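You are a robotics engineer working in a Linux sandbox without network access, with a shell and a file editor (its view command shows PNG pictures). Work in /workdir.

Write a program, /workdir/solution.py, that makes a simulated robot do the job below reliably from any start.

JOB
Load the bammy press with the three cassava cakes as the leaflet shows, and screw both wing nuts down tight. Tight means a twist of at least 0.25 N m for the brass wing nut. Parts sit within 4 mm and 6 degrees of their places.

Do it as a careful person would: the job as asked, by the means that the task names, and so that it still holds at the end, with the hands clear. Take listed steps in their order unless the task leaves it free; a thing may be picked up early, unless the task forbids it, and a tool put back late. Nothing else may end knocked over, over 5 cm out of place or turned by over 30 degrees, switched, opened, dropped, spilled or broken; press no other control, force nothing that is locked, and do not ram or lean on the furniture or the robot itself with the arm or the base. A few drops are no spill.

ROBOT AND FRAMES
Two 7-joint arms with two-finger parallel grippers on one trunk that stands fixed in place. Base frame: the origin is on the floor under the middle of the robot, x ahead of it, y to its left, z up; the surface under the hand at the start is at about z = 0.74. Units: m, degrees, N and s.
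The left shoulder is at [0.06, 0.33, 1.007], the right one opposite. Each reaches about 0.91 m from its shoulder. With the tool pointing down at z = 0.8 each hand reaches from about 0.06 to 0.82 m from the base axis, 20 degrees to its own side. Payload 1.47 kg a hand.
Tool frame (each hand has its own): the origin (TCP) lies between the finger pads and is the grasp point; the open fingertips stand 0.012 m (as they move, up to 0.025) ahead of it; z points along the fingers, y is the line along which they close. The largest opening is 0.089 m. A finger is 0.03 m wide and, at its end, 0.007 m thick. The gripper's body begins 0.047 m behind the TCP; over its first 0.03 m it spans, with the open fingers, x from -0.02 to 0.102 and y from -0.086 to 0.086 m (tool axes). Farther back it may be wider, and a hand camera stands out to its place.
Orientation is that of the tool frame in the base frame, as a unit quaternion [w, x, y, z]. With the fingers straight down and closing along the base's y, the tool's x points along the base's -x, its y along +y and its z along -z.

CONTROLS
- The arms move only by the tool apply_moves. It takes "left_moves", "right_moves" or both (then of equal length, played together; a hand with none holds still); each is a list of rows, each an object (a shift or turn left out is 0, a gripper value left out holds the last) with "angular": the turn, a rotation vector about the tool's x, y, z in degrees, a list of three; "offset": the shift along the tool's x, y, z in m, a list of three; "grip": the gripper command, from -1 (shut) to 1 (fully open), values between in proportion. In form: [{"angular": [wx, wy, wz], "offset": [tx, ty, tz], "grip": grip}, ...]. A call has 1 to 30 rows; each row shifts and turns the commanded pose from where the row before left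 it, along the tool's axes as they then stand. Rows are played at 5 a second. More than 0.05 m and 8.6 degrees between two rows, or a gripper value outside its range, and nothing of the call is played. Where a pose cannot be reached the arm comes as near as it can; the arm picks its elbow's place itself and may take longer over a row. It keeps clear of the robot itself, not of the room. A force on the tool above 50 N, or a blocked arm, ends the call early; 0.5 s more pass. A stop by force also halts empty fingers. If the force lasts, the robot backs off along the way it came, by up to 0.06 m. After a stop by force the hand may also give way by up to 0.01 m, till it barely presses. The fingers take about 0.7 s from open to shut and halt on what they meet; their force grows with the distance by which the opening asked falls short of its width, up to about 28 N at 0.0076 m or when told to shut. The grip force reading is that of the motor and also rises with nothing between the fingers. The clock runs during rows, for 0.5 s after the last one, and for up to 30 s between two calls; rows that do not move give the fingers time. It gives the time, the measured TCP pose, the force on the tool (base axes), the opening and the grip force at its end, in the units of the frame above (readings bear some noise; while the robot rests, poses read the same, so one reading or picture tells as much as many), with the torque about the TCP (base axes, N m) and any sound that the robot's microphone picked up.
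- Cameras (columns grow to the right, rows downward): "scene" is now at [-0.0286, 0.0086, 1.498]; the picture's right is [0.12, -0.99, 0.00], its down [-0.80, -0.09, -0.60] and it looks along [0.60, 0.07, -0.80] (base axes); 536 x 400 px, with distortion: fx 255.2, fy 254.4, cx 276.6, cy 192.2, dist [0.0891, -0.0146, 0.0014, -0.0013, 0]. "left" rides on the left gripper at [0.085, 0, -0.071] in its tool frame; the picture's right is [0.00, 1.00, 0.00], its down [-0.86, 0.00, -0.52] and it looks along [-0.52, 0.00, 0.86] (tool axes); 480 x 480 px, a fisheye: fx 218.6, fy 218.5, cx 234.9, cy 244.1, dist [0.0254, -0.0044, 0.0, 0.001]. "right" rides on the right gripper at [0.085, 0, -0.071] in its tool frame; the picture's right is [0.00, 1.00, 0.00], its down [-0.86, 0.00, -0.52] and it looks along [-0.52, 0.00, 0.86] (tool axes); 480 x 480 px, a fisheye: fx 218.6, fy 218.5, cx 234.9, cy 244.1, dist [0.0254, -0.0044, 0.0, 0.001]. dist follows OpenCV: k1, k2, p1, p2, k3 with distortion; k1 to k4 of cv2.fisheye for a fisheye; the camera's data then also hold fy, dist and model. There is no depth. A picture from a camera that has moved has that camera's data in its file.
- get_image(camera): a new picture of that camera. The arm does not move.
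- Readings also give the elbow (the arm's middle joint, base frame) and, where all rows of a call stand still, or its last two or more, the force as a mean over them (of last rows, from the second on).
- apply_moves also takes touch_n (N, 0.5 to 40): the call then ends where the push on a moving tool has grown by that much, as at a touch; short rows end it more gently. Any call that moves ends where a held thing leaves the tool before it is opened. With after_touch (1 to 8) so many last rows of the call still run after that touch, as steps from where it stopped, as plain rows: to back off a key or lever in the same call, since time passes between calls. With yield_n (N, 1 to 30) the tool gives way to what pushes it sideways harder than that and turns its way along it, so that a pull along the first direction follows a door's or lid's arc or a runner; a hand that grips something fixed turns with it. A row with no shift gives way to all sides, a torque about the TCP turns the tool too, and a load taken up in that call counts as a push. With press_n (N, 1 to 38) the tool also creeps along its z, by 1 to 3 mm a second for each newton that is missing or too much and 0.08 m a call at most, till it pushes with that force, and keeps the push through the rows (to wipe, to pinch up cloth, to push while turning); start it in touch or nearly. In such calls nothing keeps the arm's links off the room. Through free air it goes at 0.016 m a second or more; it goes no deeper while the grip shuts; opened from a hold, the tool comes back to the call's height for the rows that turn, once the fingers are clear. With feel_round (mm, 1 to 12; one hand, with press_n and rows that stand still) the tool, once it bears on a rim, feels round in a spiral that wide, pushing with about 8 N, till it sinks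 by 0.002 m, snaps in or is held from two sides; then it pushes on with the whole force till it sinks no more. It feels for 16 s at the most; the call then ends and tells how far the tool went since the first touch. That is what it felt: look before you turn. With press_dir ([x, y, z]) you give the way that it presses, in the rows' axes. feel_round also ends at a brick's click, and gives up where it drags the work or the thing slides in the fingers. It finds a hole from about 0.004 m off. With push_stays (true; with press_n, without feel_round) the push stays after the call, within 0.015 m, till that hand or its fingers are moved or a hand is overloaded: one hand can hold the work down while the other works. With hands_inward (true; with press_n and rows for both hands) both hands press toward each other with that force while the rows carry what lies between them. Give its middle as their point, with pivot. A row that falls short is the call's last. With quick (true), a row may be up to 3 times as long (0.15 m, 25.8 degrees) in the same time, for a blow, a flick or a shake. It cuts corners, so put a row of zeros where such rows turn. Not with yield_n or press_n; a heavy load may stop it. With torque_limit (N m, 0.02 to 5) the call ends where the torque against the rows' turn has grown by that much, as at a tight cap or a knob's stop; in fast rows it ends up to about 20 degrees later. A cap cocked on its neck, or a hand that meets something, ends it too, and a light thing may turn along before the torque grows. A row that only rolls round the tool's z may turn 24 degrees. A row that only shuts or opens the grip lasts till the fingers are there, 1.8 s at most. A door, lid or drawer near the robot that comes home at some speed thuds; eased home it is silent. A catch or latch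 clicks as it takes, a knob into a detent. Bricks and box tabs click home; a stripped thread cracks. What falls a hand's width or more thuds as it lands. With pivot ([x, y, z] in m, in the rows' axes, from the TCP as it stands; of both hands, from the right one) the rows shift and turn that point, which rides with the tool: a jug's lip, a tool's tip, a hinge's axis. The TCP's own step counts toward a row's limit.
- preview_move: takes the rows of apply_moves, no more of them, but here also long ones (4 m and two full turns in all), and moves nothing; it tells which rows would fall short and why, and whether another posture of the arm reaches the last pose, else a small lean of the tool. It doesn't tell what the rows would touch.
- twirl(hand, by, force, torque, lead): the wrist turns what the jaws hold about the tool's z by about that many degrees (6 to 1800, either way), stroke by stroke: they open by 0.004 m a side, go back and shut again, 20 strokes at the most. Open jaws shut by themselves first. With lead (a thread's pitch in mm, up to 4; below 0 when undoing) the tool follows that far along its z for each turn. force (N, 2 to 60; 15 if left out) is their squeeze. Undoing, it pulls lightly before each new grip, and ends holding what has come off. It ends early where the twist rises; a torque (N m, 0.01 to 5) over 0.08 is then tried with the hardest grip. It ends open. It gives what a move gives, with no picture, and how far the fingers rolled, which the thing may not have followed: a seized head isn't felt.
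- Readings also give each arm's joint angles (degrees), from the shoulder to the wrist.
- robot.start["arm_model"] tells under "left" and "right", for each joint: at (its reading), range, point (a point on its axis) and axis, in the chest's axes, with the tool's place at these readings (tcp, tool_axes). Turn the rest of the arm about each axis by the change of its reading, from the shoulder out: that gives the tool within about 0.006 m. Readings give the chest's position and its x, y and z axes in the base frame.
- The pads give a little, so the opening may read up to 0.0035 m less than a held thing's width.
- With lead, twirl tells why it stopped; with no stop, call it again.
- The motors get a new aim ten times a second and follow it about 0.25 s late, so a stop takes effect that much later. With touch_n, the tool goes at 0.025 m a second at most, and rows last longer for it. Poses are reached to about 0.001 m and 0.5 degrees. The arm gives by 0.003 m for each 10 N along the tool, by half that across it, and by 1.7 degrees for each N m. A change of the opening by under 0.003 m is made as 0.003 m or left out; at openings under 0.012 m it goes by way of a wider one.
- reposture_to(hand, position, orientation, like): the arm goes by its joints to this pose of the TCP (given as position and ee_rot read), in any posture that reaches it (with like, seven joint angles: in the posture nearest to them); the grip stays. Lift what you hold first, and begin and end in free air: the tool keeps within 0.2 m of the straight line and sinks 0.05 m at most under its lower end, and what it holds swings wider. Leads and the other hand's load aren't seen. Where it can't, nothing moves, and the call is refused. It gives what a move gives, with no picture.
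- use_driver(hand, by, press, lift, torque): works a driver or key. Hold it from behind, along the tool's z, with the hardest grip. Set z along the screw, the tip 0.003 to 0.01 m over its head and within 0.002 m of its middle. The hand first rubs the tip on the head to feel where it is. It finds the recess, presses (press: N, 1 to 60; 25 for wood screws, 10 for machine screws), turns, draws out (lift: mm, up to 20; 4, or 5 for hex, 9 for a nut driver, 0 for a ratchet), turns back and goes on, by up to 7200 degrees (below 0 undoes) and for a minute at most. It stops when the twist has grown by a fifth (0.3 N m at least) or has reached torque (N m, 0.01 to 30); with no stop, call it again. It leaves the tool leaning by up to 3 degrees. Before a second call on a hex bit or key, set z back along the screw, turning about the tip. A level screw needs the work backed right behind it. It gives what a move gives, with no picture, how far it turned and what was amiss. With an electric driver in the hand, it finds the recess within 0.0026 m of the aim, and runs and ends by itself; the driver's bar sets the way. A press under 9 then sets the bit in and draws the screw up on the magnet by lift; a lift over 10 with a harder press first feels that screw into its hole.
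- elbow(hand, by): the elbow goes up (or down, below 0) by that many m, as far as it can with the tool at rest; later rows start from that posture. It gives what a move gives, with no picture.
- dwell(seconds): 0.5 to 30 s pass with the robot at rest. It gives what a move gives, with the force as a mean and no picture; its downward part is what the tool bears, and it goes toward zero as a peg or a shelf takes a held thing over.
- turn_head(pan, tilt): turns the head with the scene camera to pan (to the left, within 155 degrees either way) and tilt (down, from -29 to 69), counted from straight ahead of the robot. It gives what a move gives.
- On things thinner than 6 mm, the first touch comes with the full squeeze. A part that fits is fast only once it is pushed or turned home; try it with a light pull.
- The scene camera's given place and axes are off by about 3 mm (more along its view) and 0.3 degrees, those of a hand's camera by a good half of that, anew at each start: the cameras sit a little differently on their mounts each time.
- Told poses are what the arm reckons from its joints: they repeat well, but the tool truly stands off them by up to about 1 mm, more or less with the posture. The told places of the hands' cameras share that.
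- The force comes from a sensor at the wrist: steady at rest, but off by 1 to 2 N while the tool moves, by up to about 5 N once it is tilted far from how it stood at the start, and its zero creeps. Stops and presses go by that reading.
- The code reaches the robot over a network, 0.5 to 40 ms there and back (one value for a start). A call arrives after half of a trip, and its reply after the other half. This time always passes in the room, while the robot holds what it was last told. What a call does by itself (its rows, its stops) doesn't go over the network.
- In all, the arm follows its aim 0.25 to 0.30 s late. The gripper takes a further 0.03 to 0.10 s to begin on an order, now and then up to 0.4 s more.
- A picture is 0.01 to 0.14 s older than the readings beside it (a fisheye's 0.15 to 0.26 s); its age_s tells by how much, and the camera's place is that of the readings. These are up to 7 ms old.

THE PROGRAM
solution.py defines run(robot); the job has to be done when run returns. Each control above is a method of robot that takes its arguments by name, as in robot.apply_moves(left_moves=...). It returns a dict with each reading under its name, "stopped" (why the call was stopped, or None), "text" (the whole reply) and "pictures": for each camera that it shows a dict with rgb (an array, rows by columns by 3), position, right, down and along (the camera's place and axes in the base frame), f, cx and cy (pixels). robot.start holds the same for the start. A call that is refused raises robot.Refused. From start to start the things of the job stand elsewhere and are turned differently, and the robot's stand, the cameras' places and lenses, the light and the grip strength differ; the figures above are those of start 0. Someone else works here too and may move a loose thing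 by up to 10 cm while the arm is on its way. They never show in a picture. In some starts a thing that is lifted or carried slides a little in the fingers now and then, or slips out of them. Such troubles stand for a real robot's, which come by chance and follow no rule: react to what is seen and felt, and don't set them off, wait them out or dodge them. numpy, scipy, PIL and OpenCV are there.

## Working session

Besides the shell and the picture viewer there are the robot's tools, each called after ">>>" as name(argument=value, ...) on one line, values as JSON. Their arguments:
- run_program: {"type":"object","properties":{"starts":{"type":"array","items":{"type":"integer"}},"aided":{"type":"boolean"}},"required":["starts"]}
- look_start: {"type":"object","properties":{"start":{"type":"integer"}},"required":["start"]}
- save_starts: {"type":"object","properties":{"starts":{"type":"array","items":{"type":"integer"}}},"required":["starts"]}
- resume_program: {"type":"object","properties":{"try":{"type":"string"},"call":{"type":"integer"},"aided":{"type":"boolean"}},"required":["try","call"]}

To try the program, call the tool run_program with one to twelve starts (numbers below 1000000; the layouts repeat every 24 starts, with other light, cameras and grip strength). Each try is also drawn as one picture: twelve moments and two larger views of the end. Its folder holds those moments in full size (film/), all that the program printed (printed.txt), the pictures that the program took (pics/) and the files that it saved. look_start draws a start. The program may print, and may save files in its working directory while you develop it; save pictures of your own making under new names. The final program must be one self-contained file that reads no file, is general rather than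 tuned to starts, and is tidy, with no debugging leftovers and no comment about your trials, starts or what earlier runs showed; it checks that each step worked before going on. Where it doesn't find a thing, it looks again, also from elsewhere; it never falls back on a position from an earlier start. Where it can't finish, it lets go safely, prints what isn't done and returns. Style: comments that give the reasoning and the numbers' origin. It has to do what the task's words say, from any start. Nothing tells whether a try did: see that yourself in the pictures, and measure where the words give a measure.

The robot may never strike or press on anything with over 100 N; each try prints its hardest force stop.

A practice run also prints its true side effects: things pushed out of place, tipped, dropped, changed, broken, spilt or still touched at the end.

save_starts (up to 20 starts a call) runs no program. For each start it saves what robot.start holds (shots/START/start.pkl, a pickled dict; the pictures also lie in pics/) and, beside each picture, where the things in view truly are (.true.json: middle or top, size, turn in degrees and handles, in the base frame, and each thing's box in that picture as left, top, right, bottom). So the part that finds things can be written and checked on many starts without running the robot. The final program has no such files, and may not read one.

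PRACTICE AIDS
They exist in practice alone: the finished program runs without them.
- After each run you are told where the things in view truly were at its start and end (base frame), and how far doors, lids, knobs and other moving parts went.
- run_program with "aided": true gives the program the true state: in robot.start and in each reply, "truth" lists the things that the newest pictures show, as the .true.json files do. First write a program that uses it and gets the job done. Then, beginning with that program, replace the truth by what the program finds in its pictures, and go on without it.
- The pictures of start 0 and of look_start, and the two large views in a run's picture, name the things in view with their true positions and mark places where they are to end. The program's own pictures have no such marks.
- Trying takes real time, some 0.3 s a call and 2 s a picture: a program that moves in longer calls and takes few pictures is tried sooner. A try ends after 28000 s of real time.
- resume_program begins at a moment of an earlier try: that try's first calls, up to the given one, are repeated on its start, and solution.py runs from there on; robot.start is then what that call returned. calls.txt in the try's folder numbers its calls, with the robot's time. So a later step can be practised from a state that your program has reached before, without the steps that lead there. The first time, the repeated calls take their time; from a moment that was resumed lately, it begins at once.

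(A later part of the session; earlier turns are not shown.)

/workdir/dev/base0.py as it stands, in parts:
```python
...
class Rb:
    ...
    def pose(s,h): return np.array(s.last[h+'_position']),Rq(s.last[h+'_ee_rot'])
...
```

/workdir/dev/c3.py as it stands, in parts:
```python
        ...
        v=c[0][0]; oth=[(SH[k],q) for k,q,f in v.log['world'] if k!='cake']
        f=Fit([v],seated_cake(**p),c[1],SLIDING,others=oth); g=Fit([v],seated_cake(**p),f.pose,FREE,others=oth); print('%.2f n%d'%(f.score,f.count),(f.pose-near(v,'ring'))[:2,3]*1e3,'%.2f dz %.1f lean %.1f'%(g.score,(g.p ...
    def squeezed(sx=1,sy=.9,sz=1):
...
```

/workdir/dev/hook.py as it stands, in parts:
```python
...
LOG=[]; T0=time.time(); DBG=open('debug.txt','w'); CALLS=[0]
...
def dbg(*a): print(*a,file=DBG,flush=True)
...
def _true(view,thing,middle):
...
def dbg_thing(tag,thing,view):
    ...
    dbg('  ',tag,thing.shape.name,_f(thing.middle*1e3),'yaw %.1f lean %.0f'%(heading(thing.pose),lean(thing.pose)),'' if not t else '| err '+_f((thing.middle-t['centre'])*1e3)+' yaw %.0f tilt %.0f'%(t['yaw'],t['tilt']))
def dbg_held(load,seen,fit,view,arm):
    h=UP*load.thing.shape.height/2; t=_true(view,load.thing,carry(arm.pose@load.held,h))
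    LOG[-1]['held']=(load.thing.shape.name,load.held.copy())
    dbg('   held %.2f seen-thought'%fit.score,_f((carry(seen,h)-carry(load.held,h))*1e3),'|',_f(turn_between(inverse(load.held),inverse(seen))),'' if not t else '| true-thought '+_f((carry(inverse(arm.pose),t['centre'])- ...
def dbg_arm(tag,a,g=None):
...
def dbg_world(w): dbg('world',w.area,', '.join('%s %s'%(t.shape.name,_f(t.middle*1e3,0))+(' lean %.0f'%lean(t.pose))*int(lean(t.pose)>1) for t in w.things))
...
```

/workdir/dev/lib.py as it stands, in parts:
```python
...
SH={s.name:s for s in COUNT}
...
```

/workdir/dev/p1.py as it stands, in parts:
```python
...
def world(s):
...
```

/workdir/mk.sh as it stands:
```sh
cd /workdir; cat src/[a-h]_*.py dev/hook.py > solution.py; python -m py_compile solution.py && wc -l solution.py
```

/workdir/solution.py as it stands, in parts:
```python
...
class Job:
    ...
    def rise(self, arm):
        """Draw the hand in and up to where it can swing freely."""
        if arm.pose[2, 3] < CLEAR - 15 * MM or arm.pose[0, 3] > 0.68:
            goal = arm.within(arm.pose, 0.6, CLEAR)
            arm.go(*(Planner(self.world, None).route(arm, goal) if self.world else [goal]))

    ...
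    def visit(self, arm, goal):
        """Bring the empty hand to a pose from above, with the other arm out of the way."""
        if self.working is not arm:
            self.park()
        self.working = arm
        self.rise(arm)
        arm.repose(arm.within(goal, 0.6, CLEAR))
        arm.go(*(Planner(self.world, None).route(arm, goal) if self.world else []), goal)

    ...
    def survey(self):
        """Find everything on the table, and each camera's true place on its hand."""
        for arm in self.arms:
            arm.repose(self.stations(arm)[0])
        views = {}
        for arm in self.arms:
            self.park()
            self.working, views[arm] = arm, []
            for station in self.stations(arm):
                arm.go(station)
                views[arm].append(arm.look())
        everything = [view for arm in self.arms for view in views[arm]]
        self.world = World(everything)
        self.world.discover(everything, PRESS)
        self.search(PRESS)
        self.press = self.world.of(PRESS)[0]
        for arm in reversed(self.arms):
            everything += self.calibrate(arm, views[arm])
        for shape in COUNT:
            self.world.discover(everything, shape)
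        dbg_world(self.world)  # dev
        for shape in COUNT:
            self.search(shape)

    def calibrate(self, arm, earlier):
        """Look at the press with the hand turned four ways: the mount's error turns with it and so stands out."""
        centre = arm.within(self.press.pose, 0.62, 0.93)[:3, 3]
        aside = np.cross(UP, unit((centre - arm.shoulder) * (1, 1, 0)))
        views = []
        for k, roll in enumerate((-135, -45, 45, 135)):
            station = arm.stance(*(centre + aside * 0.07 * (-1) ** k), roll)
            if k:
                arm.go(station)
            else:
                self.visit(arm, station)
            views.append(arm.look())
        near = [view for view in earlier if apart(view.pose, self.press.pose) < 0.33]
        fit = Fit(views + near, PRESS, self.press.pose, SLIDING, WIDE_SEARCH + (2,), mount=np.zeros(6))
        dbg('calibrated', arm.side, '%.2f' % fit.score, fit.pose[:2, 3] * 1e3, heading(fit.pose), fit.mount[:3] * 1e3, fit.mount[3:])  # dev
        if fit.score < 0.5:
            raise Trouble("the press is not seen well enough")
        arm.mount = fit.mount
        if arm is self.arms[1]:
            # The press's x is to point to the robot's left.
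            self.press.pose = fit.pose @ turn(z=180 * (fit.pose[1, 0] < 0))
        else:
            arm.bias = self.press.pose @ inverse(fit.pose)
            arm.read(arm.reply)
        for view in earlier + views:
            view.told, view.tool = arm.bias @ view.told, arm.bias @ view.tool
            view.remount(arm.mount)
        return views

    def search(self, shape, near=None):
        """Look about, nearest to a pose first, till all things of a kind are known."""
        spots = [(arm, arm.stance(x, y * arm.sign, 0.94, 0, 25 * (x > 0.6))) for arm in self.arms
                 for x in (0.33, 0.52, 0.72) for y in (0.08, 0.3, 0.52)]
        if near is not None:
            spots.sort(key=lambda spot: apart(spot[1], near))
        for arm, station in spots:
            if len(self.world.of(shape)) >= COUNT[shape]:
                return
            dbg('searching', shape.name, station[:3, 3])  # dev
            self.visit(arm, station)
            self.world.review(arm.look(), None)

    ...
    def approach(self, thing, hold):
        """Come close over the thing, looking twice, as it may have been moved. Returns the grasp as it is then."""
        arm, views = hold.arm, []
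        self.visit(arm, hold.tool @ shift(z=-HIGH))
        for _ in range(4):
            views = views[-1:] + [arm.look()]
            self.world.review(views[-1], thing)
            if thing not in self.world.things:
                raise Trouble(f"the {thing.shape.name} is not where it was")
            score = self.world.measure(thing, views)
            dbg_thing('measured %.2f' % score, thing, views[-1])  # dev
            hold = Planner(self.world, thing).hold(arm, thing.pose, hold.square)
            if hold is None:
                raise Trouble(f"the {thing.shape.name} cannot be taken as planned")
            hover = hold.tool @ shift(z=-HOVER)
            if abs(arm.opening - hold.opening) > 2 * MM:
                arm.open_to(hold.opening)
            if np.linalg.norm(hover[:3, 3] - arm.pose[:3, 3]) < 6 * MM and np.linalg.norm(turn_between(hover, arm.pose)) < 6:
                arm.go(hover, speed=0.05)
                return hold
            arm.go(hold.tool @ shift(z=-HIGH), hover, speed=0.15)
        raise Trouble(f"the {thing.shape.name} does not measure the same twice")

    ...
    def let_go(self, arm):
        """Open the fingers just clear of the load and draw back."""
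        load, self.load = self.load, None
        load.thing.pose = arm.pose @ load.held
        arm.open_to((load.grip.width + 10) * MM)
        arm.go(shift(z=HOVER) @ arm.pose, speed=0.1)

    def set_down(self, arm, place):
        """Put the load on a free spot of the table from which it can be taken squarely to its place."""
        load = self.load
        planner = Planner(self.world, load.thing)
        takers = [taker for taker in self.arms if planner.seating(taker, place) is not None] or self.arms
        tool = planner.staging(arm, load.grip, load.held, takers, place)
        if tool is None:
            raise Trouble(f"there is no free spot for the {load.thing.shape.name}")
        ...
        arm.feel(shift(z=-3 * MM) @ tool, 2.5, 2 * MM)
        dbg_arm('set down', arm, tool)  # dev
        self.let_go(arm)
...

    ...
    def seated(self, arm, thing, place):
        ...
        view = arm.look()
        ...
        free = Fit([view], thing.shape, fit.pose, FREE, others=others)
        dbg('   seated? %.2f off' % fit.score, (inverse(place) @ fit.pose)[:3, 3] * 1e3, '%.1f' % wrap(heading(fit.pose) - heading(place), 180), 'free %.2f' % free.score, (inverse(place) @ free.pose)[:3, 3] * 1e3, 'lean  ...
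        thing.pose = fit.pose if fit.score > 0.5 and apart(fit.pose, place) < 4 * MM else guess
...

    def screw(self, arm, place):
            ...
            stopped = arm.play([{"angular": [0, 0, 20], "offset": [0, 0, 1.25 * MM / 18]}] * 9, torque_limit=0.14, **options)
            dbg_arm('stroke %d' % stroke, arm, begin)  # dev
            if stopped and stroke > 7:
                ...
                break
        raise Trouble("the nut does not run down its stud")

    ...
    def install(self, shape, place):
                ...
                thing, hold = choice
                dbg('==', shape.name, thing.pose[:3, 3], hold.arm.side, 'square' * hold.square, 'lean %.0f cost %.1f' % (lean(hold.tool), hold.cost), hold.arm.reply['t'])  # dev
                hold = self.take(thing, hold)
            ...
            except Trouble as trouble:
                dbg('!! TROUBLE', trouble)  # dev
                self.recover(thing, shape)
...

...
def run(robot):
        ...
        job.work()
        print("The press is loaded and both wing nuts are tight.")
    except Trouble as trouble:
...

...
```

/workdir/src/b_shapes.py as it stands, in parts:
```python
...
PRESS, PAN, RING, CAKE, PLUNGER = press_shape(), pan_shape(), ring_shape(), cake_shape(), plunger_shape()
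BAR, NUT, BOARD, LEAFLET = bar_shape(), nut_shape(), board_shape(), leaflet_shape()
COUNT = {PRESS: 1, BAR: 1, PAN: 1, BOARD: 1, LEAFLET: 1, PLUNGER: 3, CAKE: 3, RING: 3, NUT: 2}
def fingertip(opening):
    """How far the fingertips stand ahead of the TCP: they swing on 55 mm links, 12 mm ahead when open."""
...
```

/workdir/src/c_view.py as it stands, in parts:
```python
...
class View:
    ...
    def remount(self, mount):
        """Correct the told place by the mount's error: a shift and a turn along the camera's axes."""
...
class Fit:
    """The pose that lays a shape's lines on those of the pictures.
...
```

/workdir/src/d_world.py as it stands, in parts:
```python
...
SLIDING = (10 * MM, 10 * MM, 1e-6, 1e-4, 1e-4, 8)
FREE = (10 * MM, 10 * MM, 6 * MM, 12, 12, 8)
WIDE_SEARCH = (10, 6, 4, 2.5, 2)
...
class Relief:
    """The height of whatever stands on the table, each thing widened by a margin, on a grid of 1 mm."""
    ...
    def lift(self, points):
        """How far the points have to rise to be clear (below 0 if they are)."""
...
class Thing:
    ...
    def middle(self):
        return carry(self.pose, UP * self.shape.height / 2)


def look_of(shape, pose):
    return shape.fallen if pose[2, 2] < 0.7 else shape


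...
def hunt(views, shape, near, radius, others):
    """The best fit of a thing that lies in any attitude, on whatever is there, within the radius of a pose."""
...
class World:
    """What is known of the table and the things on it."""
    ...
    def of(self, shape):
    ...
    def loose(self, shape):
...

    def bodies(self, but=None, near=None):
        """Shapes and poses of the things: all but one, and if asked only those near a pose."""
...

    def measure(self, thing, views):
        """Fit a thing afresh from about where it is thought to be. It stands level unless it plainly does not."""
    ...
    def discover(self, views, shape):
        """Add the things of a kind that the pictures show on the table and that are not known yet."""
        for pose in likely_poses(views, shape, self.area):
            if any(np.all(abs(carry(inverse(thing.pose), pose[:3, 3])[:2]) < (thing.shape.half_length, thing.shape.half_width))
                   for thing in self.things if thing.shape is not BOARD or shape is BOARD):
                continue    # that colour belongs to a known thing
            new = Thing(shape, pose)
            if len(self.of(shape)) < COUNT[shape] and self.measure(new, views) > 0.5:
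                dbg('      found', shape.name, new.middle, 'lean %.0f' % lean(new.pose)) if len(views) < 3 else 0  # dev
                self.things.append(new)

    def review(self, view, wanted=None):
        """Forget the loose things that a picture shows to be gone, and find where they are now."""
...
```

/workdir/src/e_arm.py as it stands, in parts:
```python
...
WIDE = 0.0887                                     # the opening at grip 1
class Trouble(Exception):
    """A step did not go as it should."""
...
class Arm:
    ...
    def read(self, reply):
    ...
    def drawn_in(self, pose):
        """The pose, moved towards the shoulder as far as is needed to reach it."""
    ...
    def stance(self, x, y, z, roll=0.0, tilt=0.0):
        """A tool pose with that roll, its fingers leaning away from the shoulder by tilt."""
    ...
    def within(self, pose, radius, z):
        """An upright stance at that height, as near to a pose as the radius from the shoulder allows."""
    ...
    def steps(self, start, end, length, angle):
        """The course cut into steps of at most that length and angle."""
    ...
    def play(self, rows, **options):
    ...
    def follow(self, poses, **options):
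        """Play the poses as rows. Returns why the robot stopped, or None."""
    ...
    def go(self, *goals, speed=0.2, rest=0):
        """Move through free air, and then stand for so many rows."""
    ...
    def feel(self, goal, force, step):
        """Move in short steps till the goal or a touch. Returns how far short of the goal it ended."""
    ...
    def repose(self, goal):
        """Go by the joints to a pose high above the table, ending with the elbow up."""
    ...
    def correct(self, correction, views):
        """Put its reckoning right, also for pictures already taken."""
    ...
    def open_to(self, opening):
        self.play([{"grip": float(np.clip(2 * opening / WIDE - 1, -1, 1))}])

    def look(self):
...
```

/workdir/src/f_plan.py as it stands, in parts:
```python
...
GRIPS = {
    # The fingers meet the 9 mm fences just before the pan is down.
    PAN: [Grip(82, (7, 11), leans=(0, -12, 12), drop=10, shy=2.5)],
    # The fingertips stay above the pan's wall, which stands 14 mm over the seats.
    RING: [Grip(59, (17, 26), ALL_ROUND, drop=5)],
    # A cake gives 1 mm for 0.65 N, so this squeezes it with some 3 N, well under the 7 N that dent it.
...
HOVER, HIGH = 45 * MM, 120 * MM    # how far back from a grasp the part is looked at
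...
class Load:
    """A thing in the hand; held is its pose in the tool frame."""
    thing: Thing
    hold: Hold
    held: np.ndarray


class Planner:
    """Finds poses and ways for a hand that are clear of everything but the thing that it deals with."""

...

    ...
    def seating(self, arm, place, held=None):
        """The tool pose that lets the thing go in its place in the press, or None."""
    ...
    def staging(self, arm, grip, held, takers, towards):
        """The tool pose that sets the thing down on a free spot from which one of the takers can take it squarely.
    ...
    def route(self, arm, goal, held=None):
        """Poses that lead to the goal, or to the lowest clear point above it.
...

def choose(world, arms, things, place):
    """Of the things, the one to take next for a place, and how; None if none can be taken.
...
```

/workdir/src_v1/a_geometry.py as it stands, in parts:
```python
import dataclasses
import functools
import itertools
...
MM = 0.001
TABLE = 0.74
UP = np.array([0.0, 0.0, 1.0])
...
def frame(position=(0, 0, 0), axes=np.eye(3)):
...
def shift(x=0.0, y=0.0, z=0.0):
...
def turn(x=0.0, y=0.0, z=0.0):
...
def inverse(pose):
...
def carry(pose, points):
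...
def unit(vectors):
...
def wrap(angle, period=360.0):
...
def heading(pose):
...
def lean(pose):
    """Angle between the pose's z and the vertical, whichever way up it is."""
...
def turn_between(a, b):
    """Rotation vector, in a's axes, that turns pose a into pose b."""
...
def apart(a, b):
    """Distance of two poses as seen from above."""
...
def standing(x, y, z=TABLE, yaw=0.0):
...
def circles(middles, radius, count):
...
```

View /workdir/v/a.png

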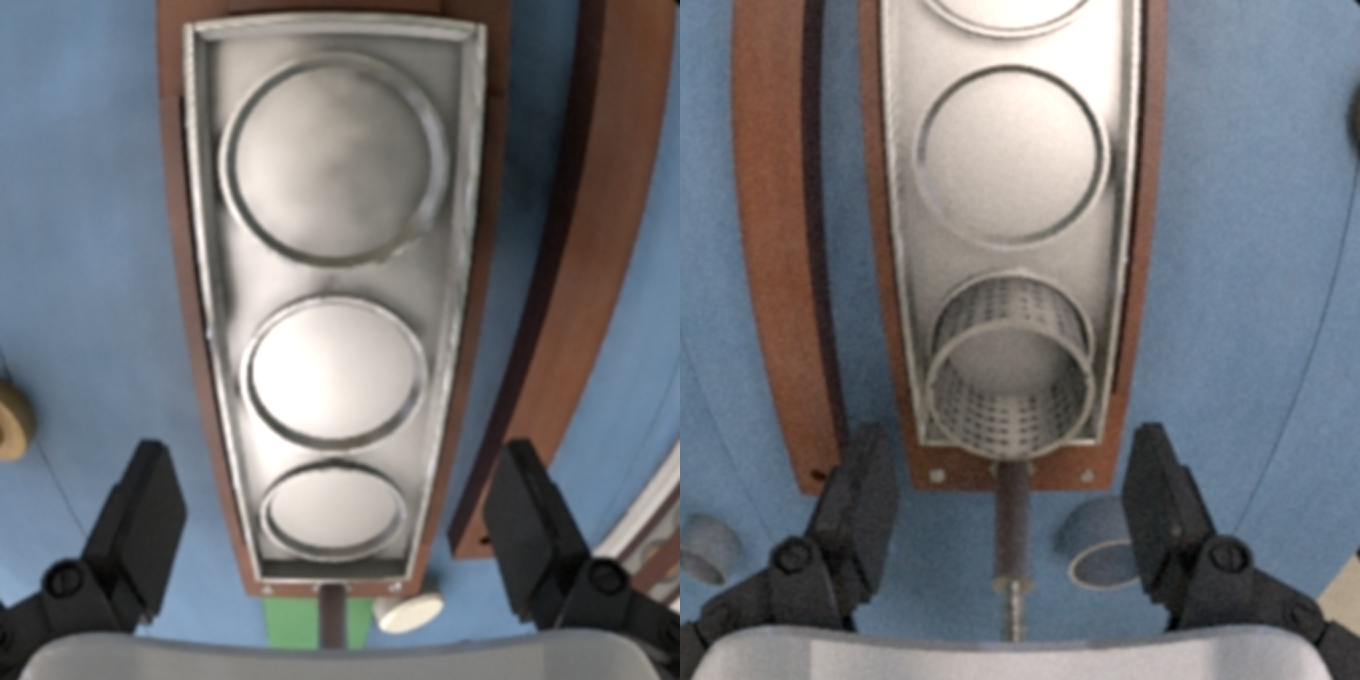

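```bash
cd /workdir; cat > src/g_job.py <<'E'


# ---------------------------------------------------------------- the job

# The leaflet's order. For each kind: the height of its places over the table, and where they lie along the press (mm).
SEATS, STUDS = (76, 0, -76), (148, -148)
STACK = {PAN: (30, [0]), RING: (34, SEATS), CAKE: (34, SEATS), PLUNGER: (56, SEATS), BAR: (102, [0]), NUT: (132, STUDS)}
CLEAR = 0.97                                     # a height of the TCP well above the studs
IN_HAND = (4 * MM, 0.5 * MM, 3 * MM, 1, 6, 1)    # how a part can shift between the pads, in tool axes
# Where to try a part that is stopped on its way in: steps of the play that the parts have, so that no gap is missed.
ROUND_ABOUT = [0 * UP] + [spot for radius, count in ((1.6, 6), (3.2, 10)) for spot, _ in circles([0 * UP], radius * MM, count)]
LEAD, TRAVEL = 1.25 * MM, 8 * MM                 # the thread's pitch, and a nut's way from its start to the bar
TIGHT = 0.42                                     # N m: the 0.25 asked for, the thread's drag and a margin


class Job:
    def __init__(self, robot):
        self.arms = [Arm(robot, "right"), Arm(robot, "left")]
        self.world = self.press = None
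        self.vacant = []                       # the places still to be filled, in order, each as the part that belongs there
        self.turned = collections.Counter()    # degrees that the nut of each place has been run down
        self.arm = None                        # the one that is not parked
        self.part = None                       # the thing being dealt with
        self.load = None                       # and how it sits in the hand, once it is taken

    # ---- getting about

    def rise(self):
        """Draw the hand in and up to where it can swing freely."""
        arm = self.arm
        if arm.pose[2, 3] < CLEAR - 15 * MM or arm.pose[0, 3] > 0.68:
            goal = arm.within(arm.pose, 0.6, CLEAR)
            arm.go(*(Planner(self.world, None).route(arm, goal) if self.world else [goal]))

    def park(self):
        if self.arm:
            self.rise()
            self.arm.repose(self.arm.stance(0.36, 0.5 * self.arm.sign, 1.0))
            self.arm = None

    def visit(self, arm, goal):
        """Bring the empty hand to a pose from above, with the other arm out of the way."""
        if self.arm is not arm:
            self.park()
        self.arm = arm
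        self.rise()
        arm.repose(arm.within(goal, 0.6, CLEAR))
        arm.go(*Planner(self.world, None).route(arm, goal), goal)

    def carry_to(self, planner, tool):
        self.arm.go(*planner.route(self.arm, tool, self.load.held), speed=0.15)

    # ---- looking

    def survey(self):
        """Find everything on the table, and each camera's true place on its hand."""
        # Each hand's camera sees its half of the table from four stations; for the far side the hand leans out.
        tour = (0.36, 0.5, 1.0, 0), (0.72, 0.53, 0.96, 25), (0.72, 0.18, 0.96, 25), (0.42, 0.17, 1.0, 0)
        stations = {arm: [arm.stance(x, y * arm.sign, z, 0, tilt) for x, y, z, tilt in tour] for arm in self.arms}
        for arm in self.arms:
            arm.repose(stations[arm][0])
        views = {}
        for arm in self.arms:
            self.park()
            self.arm, views[arm] = arm, []
            for station in stations[arm]:
                arm.go(station)
                views[arm].append(arm.look())
        everything = [view for arm in self.arms for view in views[arm]]
        self.world = World(everything)
        self.world.discover(everything, PRESS)
        self.search(PRESS)
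        if not self.world.of(PRESS):
            raise Trouble("the press is nowhere to be seen")
        self.press = self.world.of(PRESS)[0]
        for arm in reversed(self.arms):
            everything += self.calibrate(arm, views[arm])
        for shape in COUNT:
            self.world.discover(everything, shape)
        dbg_world(self.world)  # dev
        for shape in COUNT:
            self.search(shape)
        self.vacant = [Thing(shape, self.press.pose @ shift(x * MM, 0, height * MM))
                       for shape, (height, spots) in STACK.items() for x in spots]

    def calibrate(self, arm, earlier):
        """Look at the press with the hand turned four ways: the mount's error turns with it and so stands out."""
        centre = arm.within(self.press.pose, 0.62, 0.93)[:3, 3]
        aside = np.cross(UP, unit((centre - arm.shoulder) * (1, 1, 0)))
        views = []
        for k, roll in enumerate((-135, -45, 45, 135)):
            station = arm.stance(*(centre + aside * 0.07 * (-1) ** k), roll)
            if k:
                arm.go(station)
            else:
                self.visit(arm, station)
            views.append(arm.look())
        near = [view for view in earlier if apart(view.pose, self.press.pose) < 0.33]
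        fit = Fit(views + near, PRESS, self.press.pose, SLIDING, WIDE_SEARCH + (2,), mount=np.zeros(6))
        dbg('calibrated', arm.side, '%.2f' % fit.score, fit.pose[:2, 3] * 1e3, '%.2f' % heading(fit.pose), fit.mount[:3] * 1e3, fit.mount[3:])  # dev
        if fit.score < 0.4:
            raise Trouble("the press is not seen well enough")
        arm.mount = fit.mount
        for view in earlier:
            view.remount(arm.mount)
        if arm.side == "left":
            # The left arm says where the press is; its x is to point to the robot's left.
            self.press.pose = fit.pose @ turn(z=180 * (fit.pose[1, 0] < 0))
        else:
            arm.correct(self.press.pose @ inverse(fit.pose), earlier + views)
        return views

    def align(self, view):
        """The arm's reckoning is off by a millimetre or two that change with its posture: put it right by the press."""
        others = self.world.bodies(self.press, self.press.pose)
        fit = Fit([view], PRESS, self.press.pose, (2 * MM, 2 * MM, 1e-6, 1e-4, 1e-4, 0.3), others=others)
        spot = carry(inverse(self.press.pose), self.arm.pose[:3, 3])
        dbg('   align %.2f %d' % (fit.score, fit.count), (carry(self.press.pose, spot) - carry(fit.pose, spot))[:2] * 1e3)  # dev
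        if fit.count > 50 and fit.score > 0.7:
            self.arm.correct(shift(*(carry(self.press.pose, spot) - carry(fit.pose, spot))), [view])

    def search(self, shape, near=None):
        """Look about, nearest to a pose first, till all things of a kind are known."""
        spots = [(arm, arm.stance(x, y * arm.sign, 0.94, 0, 25 * (x > 0.6))) for arm in self.arms
                 for x in (0.33, 0.52, 0.72) for y in (0.08, 0.3, 0.52)]
        if near is not None:
            spots.sort(key=lambda spot: apart(spot[1], near))
        for arm, station in spots:
            if len(self.world.of(shape)) >= COUNT[shape]:
                return
            dbg('searching', shape.name, station[:3, 3])  # dev
            self.visit(arm, station)
            self.world.review(arm.look())

    # ---- taking and setting down

    def approach(self, hold):
        """Come close over the part, looking twice, as it may have been moved. Returns the grasp as it is then."""
        arm, part, views = hold.arm, self.part, []
        self.visit(arm, hold.tool @ shift(z=-HIGH))
        for _ in range(4):
            views = views[-1:] + [arm.look()]
            self.world.review(views[-1], part)
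            if part not in self.world.things:
                raise Trouble(f"the {part.shape.name} is not where it was")
            score = self.world.measure(part, views)  # dev
            dbg_thing('measured %.2f' % score, part, views[-1])  # dev
            #+self.world.measure(part, views)
            hold = Planner(self.world, part).hold(arm, part.pose, hold.square)
            if hold is None:
                raise Trouble(f"the {part.shape.name} cannot be taken as planned")
            hover = hold.tool @ shift(z=-HOVER)
            if abs(arm.opening - hold.opening) > 2 * MM:
                arm.open_to(hold.opening)
            if np.linalg.norm(hover[:3, 3] - arm.pose[:3, 3]) < 6 * MM and np.linalg.norm(turn_between(hover, arm.pose)) < 6:
                arm.go(hover, speed=0.05)
                return hold
            arm.go(hold.tool @ shift(z=-HIGH), hover, speed=0.15)
        raise Trouble(f"the {part.shape.name} does not measure the same twice")

    def take(self, hold):
        """Grasp the part, lift it a little and see how it sits in the hand."""
        hold = self.approach(hold)
        arm, grip, name = hold.arm, hold.grip, self.part.shape.name
        short = arm.feel(hold.tool, 5, 4 * MM)
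        dbg_arm('down', arm, hold.tool)  # dev
        if short > 2.5 * MM:
            self.world.failed.append(hold.tool)
            raise Trouble(f"the fingers met something at the {name}")
        arm.open_to(grip.asked * MM)
        dbg_arm('shut', arm, hold.tool)  # dev
        if not grip.asked and abs(arm.opening / MM - grip.width) > 5:
            self.world.failed.append(hold.tool)
            arm.open_to(hold.opening)
            raise Trouble(f"the fingers did not shut on the {name}")
        # The pads centre the part and turn it their way; along them it stays where it stood.
        x, _, z = (inverse(arm.pose) @ hold.tool)[:3, 3]
        self.load = Load(hold, shift(x, 0, z) @ inverse(hold.tool) @ self.part.pose)
        arm.go(arm.drawn_in(shift(z=25 * MM) @ arm.pose), speed=0.06)
        if not self.gauge(arm.look()):
            raise Trouble(f"the {name} did not come up with the hand")

    def gauge(self, view):
        """Measure how the load sits between the pads. Returns whether it is there at all."""
        arm, load, shape = self.arm, self.load, self.part.shape
        fit = Fit([view], shape.held, arm.pose @ load.held, IN_HAND, WIDE_SEARCH, axes=arm.pose[:3, :3])
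        seen, middle = inverse(arm.pose) @ fit.pose, shift(z=shape.height / 2)
        dbg_held(self.part, load, seen, fit, view, arm)  # dev
        # The fingers stop on a hard part; a cake does not stop them, so it has to be seen.
        there = fit.score > 0.3 if load.hold.grip.asked else abs(arm.opening / MM - load.hold.grip.width) < 5
        if there and fit.score > 0.6:
            # A small turn is the picture's error rather than sliding.
            turned = np.linalg.norm(turn_between(seen, load.held)) > (2.5 if shape.long else 5)
            load.held = frame((seen @ middle)[:3, 3], (seen if turned else load.held)[:3, :3]) @ inverse(middle)
        self.part.pose = arm.pose @ load.held
        return there

    def let_go(self):
        """Open the fingers just clear of the load and draw back."""
        arm, load, self.load = self.arm, self.load, None
        self.part.pose = arm.pose @ load.held
        arm.open_to((load.hold.grip.width + 10) * MM)
        arm.go(arm.drawn_in(shift(z=HOVER) @ arm.pose), speed=0.1)

    def set_down(self):
        """Put the load on a free spot of the table from which it can be taken squarely when its turn comes."""
        arm, part, load = self.arm, self.part, self.load
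        place = next(place.pose for place in self.vacant if place.shape is part.shape)
        planner = Planner(self.world, part, self.below(part.shape))
        takers = [taker for taker in self.arms if planner.seating(taker, place) is not None] or self.arms
        tool = planner.staging(arm, load.hold.grip, load.held, takers, place)
        if tool is None:
            raise Trouble(f"there is no free spot for the {part.shape.name}")
        self.carry_to(Planner(self.world, part), tool)
        arm.feel(shift(z=-3 * MM) @ tool, 2.5, 2 * MM)
        dbg_arm('set down', arm, tool)  # dev
        self.let_go()
        part.pose = standing(*part.middle[:2], TABLE, heading(part.pose))

    # ---- fitting parts to the press

    def insert(self, place):
        """Put the load into its place, trying round about if it is stopped. Returns whether it went in."""
        arm, part, load = self.arm, self.part, self.load
        planner = Planner(self.world, part)
        tool = planner.seating(arm, place.pose, load.held)
        if tool is None:
            return False
        self.carry_to(planner, tool)
        for offset in ROUND_ABOUT:
            view = arm.look()
            if not self.gauge(view):
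                raise Trouble(f"the {part.shape.name} has slipped out")
            self.align(view)
            tool = planner.seating(arm, place.pose, load.held)
            if tool is None:
                return False
            aim = shift(*offset) @ tool
            over = shift(z=planner.relief(12).lift(carry(aim @ load.held, part.shape.skin)) + 5 * MM) @ aim
            arm.go(over, speed=0.05, rest=2)
            dbg_arm('over', arm, over)  # dev
            if self.lower(aim):
                return True
            arm.go(shift(z=over[2, 3] - arm.pose[2, 3] + 5 * MM) @ arm.pose, speed=0.05)
        return False

    def lower(self, aim):
        """Feel the load down to the aim. Returns whether it got there."""
        arm, shape, shy = self.arm, self.part.shape, self.load.hold.grip.shy * MM
        # A plunger is let go just above its cake, so as not to dent it.
        arm.feel(shift(z=1.5 * MM if shape is PLUNGER else -1 * MM) @ aim, 3, 2 * MM)
        dbg_arm('lowered', arm, aim)  # dev
        if shape in (PAN, RING, NUT) and (shy < arm.pose[2, 3] - aim[2, 3] < 8 * MM or shape is NUT):
            arm.play([{}] * 4, press_n=5)    # one that only rubs on an edge slides in under a light push
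            dbg_arm('pressed', arm, aim)  # dev
        if shape is NUT:
            # Only a nut that has caught the thread stands a pull.
            caught = arm.follow(arm.steps(arm.pose, shift(z=4 * MM) @ arm.pose, 1 * MM, 3), touch_n=4) is not None  # dev
            dbg_arm('pulled', arm, aim)  # dev
            return caught  # dev
            #+return arm.follow(arm.steps(arm.pose, shift(z=4 * MM) @ arm.pose, 1 * MM, 3), touch_n=4) is not None
        return arm.pose[2, 3] - aim[2, 3] < shy

    def sits(self, place, views):
        """Whether the pictures show the part level in that place; if so, it is noted as done."""
        part = self.part
        others = self.world.bodies(part, place.pose)
        fit = Fit(views, part.shape.seated, place.pose, SLIDING, others=others)
        free = Fit(views, part.shape.seated, fit.pose, FREE, others=others)
        dbg('   seated? %.2f off' % fit.score, (inverse(place.pose) @ fit.pose)[:3, 3] * 1e3, '%.1f' % wrap(heading(fit.pose) - heading(place.pose), 180), 'free %.2f' % free.score, (inverse(place.pose) @ free.pose)[:3, 3] * 1e3, 'lean %.1f' % lean(free.pose))  # dev
        # The task allows 4 mm and 6 degrees.
        propped = free.score > fit.score + 0.15 and (lean(free.pose) > 6 or free.pose[2, 3] > place.pose[2, 3] + 4 * MM)
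        if fit.score < 0.45 or apart(fit.pose, place.pose) > 4 * MM or propped:
            return False
        self.settle(place, fit.pose)
        dbg_thing('seated', part, views[-1])  # dev
        return True

    def settle(self, place, pose):
        """Note the part as done. What goes into a pan or a ring has to go by where that really lies."""
        self.part.pose, self.part.fixed = pose, True
        if self.part not in self.world.things:
            self.world.things.append(self.part)
        self.vacant.remove(place)
        for later in self.vacant:
            if place.shape in (PAN, RING) and later.shape in (RING, CAKE, PLUNGER) and place.covers(later.pose):
                later.pose = pose @ inverse(place.pose) @ later.pose

    def screw(self, place, x, y):
        """Run the nut between the fingers down its stud at x, y in half turns, and tighten it."""
        arm, grip, self.load = self.arm, GRIPS[NUT][0], None
        top = place.pose[2, 3] + grip.tips[0] * MM + fingertip(grip.width * MM)
        for _ in range(24):
            roll = arm.roll(arm.pose)
            rows = [{"angular": [0, 0, 20], "offset": [0, 0, LEAD * 20 / 360]}] * max(1, round((roll + 90) / 20))
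            push = {} if self.turned[place] else {"press_n": 4}    # it starts the thread
            stopped = arm.play(rows, torque_limit=0.14, **push)
            dbg_arm('stroke %d' % _, arm, arm.stance(x, y, top, arm.roll(arm.pose)))  # dev
            tight = stopped and self.tighten()
            self.turned[place] += roll - arm.roll(arm.pose)
            down = min(LEAD * self.turned[place] / 360, TRAVEL)
            arm.open_to(56 * MM)    # clear of the wings
            if tight:
                arm.go(arm.drawn_in(shift(z=HOVER) @ arm.pose), speed=0.1)
                if down < 0.7 * TRAVEL:
                    raise Trouble("the nut binds before it is down on the bar")
                self.settle(place, standing(x, y, place.pose[2, 3] - TRAVEL, heading(arm.pose)))
                return
            # Half a turn back, the pads stand to the wings as they did.
            roll = arm.roll(arm.pose)
            if roll < -40:
                arm.play([{"angular": [0, 0, -22.5]}] * 8)
            arm.go(arm.stance(x, y, top - down, roll + 180 * (roll < -40)))
            arm.open_to(0)
            if arm.opening < 12 * MM:    # only the stud
                arm.open_to(56 * MM)
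                break
        raise Trouble("the nut does not run down its stud")

    def tighten(self):
        """Turn on by small steps. Returns whether the nut came to stand against the twist wanted."""
        for _ in range(25):
            self.arm.play([{"angular": [0, 0, 2]}, {}, {}])
            dbg_arm('tighten', self.arm)  # dev
            if self.arm.torque[2] > TIGHT:
                return True
        return False

    def resume_screwing(self, place):
        """Take hold of a nut that already sits on its stud, and screw it down."""
        planner = Planner(self.world, self.part)
        for arm in self.arms:
            tool = planner.seating(arm, place.pose)
            if tool is not None:
                self.visit(arm, shift(z=HOVER) @ tool)
                self.align(arm.look())
                arm.open_to(56 * MM)
                arm.feel(shift(z=-min(LEAD * self.turned[place] / 360, TRAVEL)) @ tool, 5, 4 * MM)
                arm.open_to(0)
                self.screw(place, *place.pose[:2, 3])
                return

    # ---- going on after trouble

    def recover(self):
        """Keep the load if it is still in the hand; else free the hand and find the part again."""
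        arm, part = self.arm, self.part
        if self.load:
            if self.gauge(arm.look()):
                return
            width, self.load = self.load.hold.grip.width, None
            arm.open_to((width + 10) * MM)
        if arm and arm.pose[2, 3] < CLEAR - HOVER:
            arm.go(arm.drawn_in(arm.pose @ shift(z=-HOVER)), speed=0.1)
        if not part.fixed:
            if part in self.world.things:
                self.world.things.remove(part)
            if len(self.world.of(part.shape)) < COUNT[part.shape]:
                self.find(part)
        self.part = None

    def find(self, part):
        """Look for a part from two sides where it was last: on the table, in the press, then in any attitude; then all over."""
        shape, near, views = part.shape, part.pose, []
        arm = min(self.arms, key=lambda arm: np.linalg.norm(arm.shoulder - near[:3, 3]) - 0.1 * (arm is self.arm))
        for roll in (-70, 70):
            self.visit(arm, arm.stance(*arm.within(near, 0.66, 0.93)[:3, 3], roll))
            views.append(arm.look())
            self.align(views[-1])
            self.world.review(views[-1])
        if len(self.world.of(shape)) >= COUNT[shape]:
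            return
        places = [place for place in self.vacant if place.shape is shape is self.vacant[0].shape]
        if shape is not NUT and any(self.sits(place, views) for place in places):
            return
        fit = hunt(views, shape, near, 60 * MM, self.world.bodies(near=near))
        dbg('   hunted', fit and ('%.2f' % fit.score, fit.pose[:3, 3] * 1e3, 'lean %.0f' % lean(fit.pose)))  # dev
        if fit and fit.score > 0.5:
            part.pose = fit.pose
            self.world.things.append(part)
            dbg_thing('hunted', part, views[-1])  # dev
            for place in places:
                if shape is NUT and apart(part.pose, place.pose) < 4 * MM and part.middle[2] > place.pose[2, 3] - TRAVEL:
                    self.resume_screwing(place)
        self.search(shape, near)

    # ---- the order of things

    def below(self, shape):
        """The parts that will have gone into the press by the time that a kind's turn comes."""
        earlier = itertools.takewhile(lambda place: place.shape is not shape, self.vacant)
        return [(place.shape, place.pose) for place in earlier]

    def next_part(self, place):
        """The part to take next for a place, and how. That may be one that first has to be moved aside."""
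        parts = [thing for thing in self.world.things if thing.shape in STACK and not thing.fixed]
        for thing in parts:
            # One that lies close to the press is moved before the growing stack walls it in.
            stack = self.below(thing.shape)
            if stack and apart(thing.pose, self.press.pose) < 0.25 and not choose(self.world, self.arms, [thing], None, stack):
                choice = choose(self.world, self.arms, [thing], None)
                if choice:
                    return choice
        wanted = self.world.loose(place.shape)
        choice = choose(self.world, self.arms, wanted, place.pose)
        if choice:
            return choice
        if not wanted:
            self.search(place.shape)
            raise Trouble(f"a {place.shape.name} is missing")
        for thing in sorted(parts, key=lambda thing: apart(thing.pose, wanted[0].pose)):
            if self.world.doubts[wanted[0].shape] and apart(thing.pose, wanted[0].pose) < 0.1 + thing.shape.half_length:
                choice = choose(self.world, self.arms, [thing], None)
                if choice:
                    return choice
        self.part = wanted[0]
        raise Trouble(f"no {place.shape.name} can be taken")

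    def advance(self, place):
        """Take a part, and put it either into the place or down where it is easier to take."""
        if not self.load:
            self.part, hold = self.next_part(place)
            dbg('==', self.part.shape.name, self.part.pose[:3, 3], hold.arm.side, 'square' * hold.square, 'lean %.0f cost %.1f' % (lean(hold.tool), hold.cost), hold.arm.reply['t'])  # dev
            self.take(hold)
        if not (self.part.shape is place.shape and self.load.hold.square and self.insert(place)):
            self.set_down()
        elif place.shape is NUT:
            self.screw(place, *(self.arm.pose @ self.load.held)[:2, 3])
        else:
            self.let_go()
            view = self.arm.look()
            self.align(view)
            if not self.sits(place, [view]):
                raise Trouble(f"the {place.shape.name} is not seen to sit in its place")
        self.part = None

    def fill(self, place):
        """Get a part into a place, however often it is moved or lost on the way."""
        for _ in range(12):
            try:
                if self.part:
                    self.recover()
                if place not in self.vacant:
                    return
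                self.advance(place)
            except Trouble as trouble:
                dbg('!! TROUBLE', trouble)  # dev
                print(f"Trying again: {trouble}.")
        if place in self.vacant:
            raise Trouble(f"no {place.shape.name} could be put in its place")

    def stand_down(self):
        """Put down what is still in the hand, and take the arm out of the way."""
        if self.load:
            try:
                self.set_down()
            except Trouble:
                self.arm.feel(shift(z=TABLE - self.arm.pose[2, 3]) @ self.arm.pose, 2.5, 4 * MM)
                if self.load:
                    self.let_go()
        self.park()


def run(robot):
    job = Job(robot)
    try:
        job.survey()
        for place in list(job.vacant):
            job.fill(place)
        print("The press is loaded and both wing nuts are tight.")
    except (Trouble, robot.Refused) as trouble:
        left = ", ".join(place.shape.name for place in job.vacant) or "everything"
        print(f"Not finished, as {trouble}. Still to be put in: {left}.")
    try:
        job.stand_down()
    except (Trouble, robot.Refused) as trouble:
        print(f"The arm could not be parked: {trouble}.")
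E
```

```text
(no output)
```

```bash
cd /workdir; cat > dev/ed.py <<'E'
def sub(f,a,b):
    f='/workdir/'+f; s=open(f).read(); assert s.count(a)==1,(f,s.count(a),a); open(f,'w').write(s.replace(a,b))
E
python - <<'E'
exec(open('dev/ed.py').read())
sub('src/a_geometry.py',"import dataclasses\n","import collections\nimport copy\nimport dataclasses\n")
sub('src/d_world.py',"""        return carry(self.pose, UP * self.shape.height / 2)
""","""        return carry(self.pose, UP * self.shape.height / 2)

    def covers(self, pose):
        \"\"\"Whether a pose lies within its footprint.\"\"\"
        return np.all(abs(carry(inverse(self.pose), pose[:3, 3])[:2]) < (self.shape.half_length, self.shape.half_width))
""")
sub('src/d_world.py',"""            if any(np.all(abs(carry(inverse(thing.pose), pose[:3, 3])[:2]) < (thing.shape.half_length, thing.shape.half_width))
                   for thing in self.things if thing.shape is not BOARD or shape is BOARD):
""","""            if any(thing.covers(pose) for thing in self.things if thing.shape is not BOARD or shape is BOARD):
""")
sub('src/d_world.py',"""    def bodies(self, but=None, near=None):""","""    def supposing(self, extra=(), without=None):
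        \"\"\"The world as it would be with more things in it, or with one less.\"\"\"
        other = copy.copy(self)
        other.things = [thing for thing in self.things if thing is not without] + list(extra)
        return other

    def bodies(self, but=None, near=None):""")
sub('src/f_plan.py',"""    \"\"\"A thing in the hand; held is its pose in the tool frame.\"\"\"
    thing: Thing
""","""    \"\"\"How a thing sits in the hand; held is its pose in the tool frame.\"\"\"
""")
sub('src/e_arm.py',"""        self.play([{"grip": float(np.clip(2 * opening / WIDE - 1, -1, 1))}])
""","""        rows = [{"grip": float(np.clip(2 * opening / WIDE - 1, -1, 1))}]
        if self.play(rows):    # a stop may have halted the fingers on their way
            self.play(rows)
""")
g='src/g_job.py'
sub(g,"""            hold = Planner(self.world, part).hold(arm, part.pose, hold.square)
            if hold is None:
                raise Trouble(f"the {part.shape.name} cannot be taken as planned")
""","""            planner = Planner(self.world, part)
            hold = planner.hold(arm, part.pose, True) or planner.hold(arm, part.pose, False)
            if hold is None:
                self.part = None    # it is untouched, and now better known
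                raise Trouble(f"the {part.shape.name} cannot be taken as planned")
""")
sub(g,"""        planner = Planner(self.world, part, self.below(part.shape))
""","""        planner = Planner(self.world_for(part.shape), part)
""")
a=open(g).read(); i=a.index("    def below(self"); j=a.index("    def advance(self")
a=a[:i]+'''    def world_for(self, shape):
        """The world as it will be when a kind's turn comes."""
        return self.world.supposing(itertools.takewhile(lambda place: place.shape is not shape, self.vacant))

    def next_part(self, place):
        """The part to take next for a place, and how. That may be one that first has to be moved aside."""
        world, wanted = self.world, self.world.loose(place.shape)
        parts = [thing for thing in world.things if thing.shape in STACK and not thing.fixed]
        # A part that lies close to the press is moved before the growing stack walls it in.
        walled_in = [thing for thing in parts if thing not in wanted and apart(thing.pose, self.press.pose) < 0.25
                     and not choose(self.world_for(thing.shape), self.arms, [thing])]
        choice = choose(world, self.arms, walled_in) or choose(world, self.arms, wanted, place.pose)
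        if not choice:
            in_the_way = [thing for thing in parts if thing not in wanted and choose(world.supposing(without=thing), self.arms, wanted)]
            choice = choose(world, self.arms, in_the_way)
        if choice:
            return choice
        if wanted:
            self.part = wanted[0]    # it may have been seen wrongly, so it is looked for again
        else:
            self.search(place.shape)
        raise Trouble(f"no {place.shape.name} can be taken")

'''+a[j:]
open(g,'w').write(a)
sub('src/f_plan.py',"def choose(world, arms, things, place):","def choose(world, arms, things, place=None):")
sub('dev/hook.py',"""def dbg_held(load,seen,fit,view,arm):
    h=UP*load.thing.shape.height/2; t=_true(view,load.thing,carry(arm.pose@load.held,h))
    LOG[-1]['held']=(load.thing.shape.name,load.held.copy())""","""def dbg_held(thing,load,seen,fit,view,arm):
    h=UP*thing.shape.height/2; t=_true(view,thing,carry(arm.pose@load.held,h))
    LOG[-1]['held']=(thing.shape.name,load.held.copy())""")
sub('dev/hook.py',"""'w %.1f'%(arm.opening*1e3))""","""'w %.1f sq %.1f'%(arm.opening*1e3,arm.squeeze))""")
E
sed -i 's/glob.glob(.\/workdir\/src\/\[a-f\]_\*.py.)/glob.glob("\/workdir\/src\/[a-g]_*.py")/' dev/lib.py; head -3 dev/lib.py
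cat > dev/p1.py <<'E'
exec(open('/workdir/dev/lib.py').read())
LAY=pickle.load(open('dev/layouts.pkl','rb'))
class R: start=pickle.load(open('shots/0/start.pkl','rb'))
def world(s):
    W=World.__new__(World); W.area=np.array([.28,-.5]),np.array([1.09,.74]); W.things=[]; W.failed=[]
    for k,p,tilt in LAY[s]:
        W.things.append(Thing(SH[k],p))
    for (k,p,tilt),t in zip(LAY[s],W.things):
        if tilt:
            b=W.of(BOARD)[0].pose; q=carry(inverse(b),p[:3,3]); e=abs(q[:2])-(.13,.0425); i=np.argmax(e); d=b[:3,i]*np.sign(q[i])
            c=shift(z=.011); t.pose=standing(*p[:3,3])@c@turn(*(tilt*np.cross(UP,d)))@inverse(c)
    P=W.of(PRESS)[0].pose
    for x in (.92,.94,.96,.98,1.0):
        lp=standing(x,P[1,3]+.03,TABLE,90); r=Relief([(LEAFLET,lp)],.01)
        if all(r.lift(carry(t.pose,t.shape.corners))<.002 for t in W.things): break
    W.things.append(Thing(LEAFLET,lp))
    return W
def sim(s,W):
    J=Job(R); J.world=W; J.press=W.of(PRESS)[0]; out=[]; J.search=lambda s:0
    J.vacant=[Thing(shape, J.press.pose @ shift(x * MM, 0, height * MM)) for shape, (height, spots) in STACK.items() for x in spots]
    for place in list(J.vacant):
        shape=place.shape
        for it in range(6):
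            try: t,h=J.next_part(place)
            except Trouble: t=W.loose(shape)[0]; out.append(f'[NO HOLD {shape.name} {t.pose[:2,3]}]'); break
            pl=Planner(W,t); c=h.cost; held=inverse(h.tool)@t.pose
            tag=f'{t.shape.name[:3]}{h.arm.side[0].upper()}'+(f'^{lean(h.tool):.0f}' if lean(h.tool)>1 else '')+(f'(c{c:.0f})' if c>3.5 else '')
            h.arm.pose=shift(z=.02)@h.tool; h.arm.opening=h.grip.width*MM
            g=pl.seating(h.arm,place.pose,held) if t.shape is shape and h.square else None
            if g is not None:
                try: r=pl.route(h.arm,g,held)
                except Trouble: out.append('[NO ROUTE]')
                out.append(tag); break
            pp=next(p.pose for p in J.vacant if p.shape is t.shape); p2=Planner(J.world_for(t.shape),t)
            takers=[a for a in J.arms if p2.seating(a,pp) is not None]
            if not takers: out.append(f'[NO TAKER {shape.name}]'); break
            g=p2.staging(h.arm,h.grip,held,takers,pp)
            if g is None: out.append(f'[NO SPOT {tag}]'); break
            try: r=pl.route(h.arm,g,held)
            except Trouble: out.append('[NO ROUTE]')
            t.pose=g@held; t.pose=standing(*t.pose[:2,3],TABLE,heading(t.pose)); out.append(tag+'>(%.2f,%.2f)'%tuple(t.pose[:2,3]))
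        else: out.append('[LOOP]'); t=W.loose(shape)[0]
        J.part=t if t.shape is shape else W.loose(shape)[0]; J.settle(place,place.pose)
    return ' '.join(out)
if __name__=='__main__':
  for s in map(int,sys.argv[1:]):
    t0=time.time(); r=sim(s,world(s)); print(s,'%.0fs'%(time.time()-t0),r,flush=True)
E
(python dev/p1.py $(seq 0 2 23) > /tmp/p_a.txt 2>&1 &  python dev/p1.py $(seq 1 2 23) > /tmp/p_b.txt 2>&1; wait); cat /tmp/p_a.txt /tmp/p_b.txt | sort -n | cut -c1-330
```

```text
import glob,pickle,json,sys,time
for f in sorted(glob.glob("/workdir/src/[a-g]_*.py")): exec(compile(open(f).read(),f,'exec'))
np.set_printoptions(linewidth=200,precision=4,suppress=True)
0 5s panL rinL rinL rinL^12>(0.65,0.36) rinL cakL cakL cakR pluL pluR pluR barL nutL nutR^24>(0.67,-0.11) nutR
1 6s panL rinL rinL^12>(0.65,0.32) rinL rinL^12>(0.65,0.32) rinL cakL cakR cakR^12>(0.70,-0.16) cakR pluR>(0.47,0.04) pluL pluR pluR barL^12>(0.70,0.11) barL nutL nutR
2 7s panR rinL rinL [NO HOLD ring [0.903 0.302]] cakR^22(c4)>(0.52,0.04) cakL cakR cakR^12>(0.52,-0.14) cakR pluL pluR pluR^36(c5)>(0.52,-0.11) pluL barL^24(c5)>(0.52,0.02) barR nutL^12>(0.70,0.24) nutL(c4) nutR^12>(0.72,-0.21) nutR
3 5s panL rinL rinL rinL^36(c4)>(0.67,0.27) rinL cakR cakR cakR^22 pluL pluR pluR^12>(0.65,-0.24) pluR barL^24>(0.47,0.02) barL nutL^12>(0.70,0.21) nutL nutR
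4 5s panL rinL rinL rinL cakL cakL cakR pluL pluL^36>(0.72,0.27) pluL pluR>(0.47,0.09) pluL barL^27(c6)>(0.72,0.39) barL nutL nutL
5 5s panL rinL rinL rinL cakL cakL cakR pluL pluR^24>(0.62,-0.04) pluL pluR>(0.62,-0.04) pluL barL nutL nutL^12>(0.70,0.09) nutL
6 7s panL rinL^12>(0.62,0.46) rinL rinL^12>(0.62,0.46) rinL rinL^12>(0.45,0.21) rinL cakL^18 cakR^24>(0.47,0.21) cakL cakR pluL pluL^12>(0.47,0.21) pluL pluR>(0.47,0.04) pluL barL nutL nutR
7 4s panR rinL rinL rinL^24>(0.72,0.32) rinL cakL cakR cakR>(0.47,-0.01) cakL pluL pluR pluR^24>(0.47,0.02) pluL barL nutL nutR
8 5s panL rinL rinL rinL cakL cakL cakR pluL pluR pluR^24>(0.67,-0.21) pluR barR^27(c5)>(0.70,0.14) barL nutL nutR
9 7s panL rinL rinL rinL^24>(0.70,0.36) rinL cakL^21 cakR cakR^11>(0.65,-0.19) cakR pluL pluR pluR^12>(0.70,-0.16) pluR barL^12>(0.70,0.09) barL nutL^12>(0.59,0.32) nutL nutR
10 8s panL rinL rinL [NO HOLD ring [0.872 0.451]] cakL cakR^4>(0.52,0.02) cakL cakR^12>(0.52,0.02) cakL pluL pluR^12>(0.52,0.09) pluL pluR>(0.52,0.02) pluL barL^12>(0.52,0.17) barL nutL nutR^36>(0.70,-0.11) nutR
11 4s panL rinL rinL rinL^12>(0.72,0.27) rinL cakL^18 cakR cakR pluL pluR pluR barR^17>(0.47,0.14) barR nutL^12>(0.65,0.34) nutL nutR
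12 5s panL rinL rinL rinL cakR cakR cakR^26(c5)>(0.47,-0.11) cakL pluR pluR pluR barR^24>(0.70,0.09) barL nutL nutR^24>(0.65,-0.21) nutR
13 5s panL rinL rinL rinL^12>(0.72,0.32) rinL cakL cakR cakR pluR^24>(0.47,0.17) pluL pluR pluR barL nutL^24>(0.70,0.24) nutL nutR
14 5s panL rinL rinL rinL^24>(0.72,0.39) rinL cakL cakR cakR pluL pluR pluR barL nutL nutL^24>(0.70,0.09) nutL
15 6s panL rinL rinL rinL cakL cakR cakR^12>(0.72,-0.26) cakR pluR^24>(0.47,0.14) pluL pluR pluR barL^12>(0.47,0.09) barL nutL nutR^36(c4)>(0.65,-0.11) nutR
16 6s panL rinL rinL rinL^12>(0.70,0.52) rinL cakR>(0.47,0.21) cakL cakR>(0.47,0.17) cakL cakR pluL pluL^12>(0.47,0.17) pluL pluR^24>(0.47,0.11) pluL barL^12>(0.70,0.21) barL nutL nutR
17 7s panL rinL rinL rinL^24>(0.67,0.42) rinL cakL cakL cakR pluR^24>(0.47,0.14) pluL pluR pluR^12>(0.65,-0.14) pluR barL nutL^12>(0.65,0.34) nutL(c4) nutR
18 4s panL rinL rinL rinL^12>(0.72,0.32) rinL cakL cakR cakR pluL pluR pluR barL^12>(0.70,0.17) barL nutL nutR
19 6s nutL(c4)>(0.59,0.32) panL rinL rinL rinL^12>(0.70,0.32) rinL cakR cakR cakR pluR^48(c5)>(0.47,0.09) pluL pluR pluR barL^12>(0.70,0.09) barL nutL nutR
20 7s panL rinL rinL rinR cakR cakR cakR^10>(0.37,-0.29) cakR pluR pluR^24>(0.47,-0.06) pluL pluR^36(c4)>(0.72,-0.31) pluR barR^12>(0.72,-0.26) barR nutL nutR>(0.70,-0.14) nutR
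21 5s panL rinL rinL rinL^12>(0.65,0.32) rinL cakL cakR cakR pluR^24>(0.47,-0.06) pluL pluR pluR barL nutL nutL
22 5s panL rinL rinL rinL^36>(0.72,0.32) rinL cakL cakR cakR^23 pluR pluR pluR barL^12>(0.70,0.09) barL nutL nutR^24>(0.70,-0.11) nutR
23 5s panL rinL rinL rinL^12>(0.57,0.27) rinL cakR cakR cakR^24>(0.72,-0.19) cakR pluR pluR pluR barL^12>(0.70,0.09) barL nutL nutL^24>(0.70,-0.11) nutR
```

```bash
cd /workdir; sh mk.sh; python -m pyflakes solution.py 2>/dev/null | head
```

```text
1602 solution.py
```

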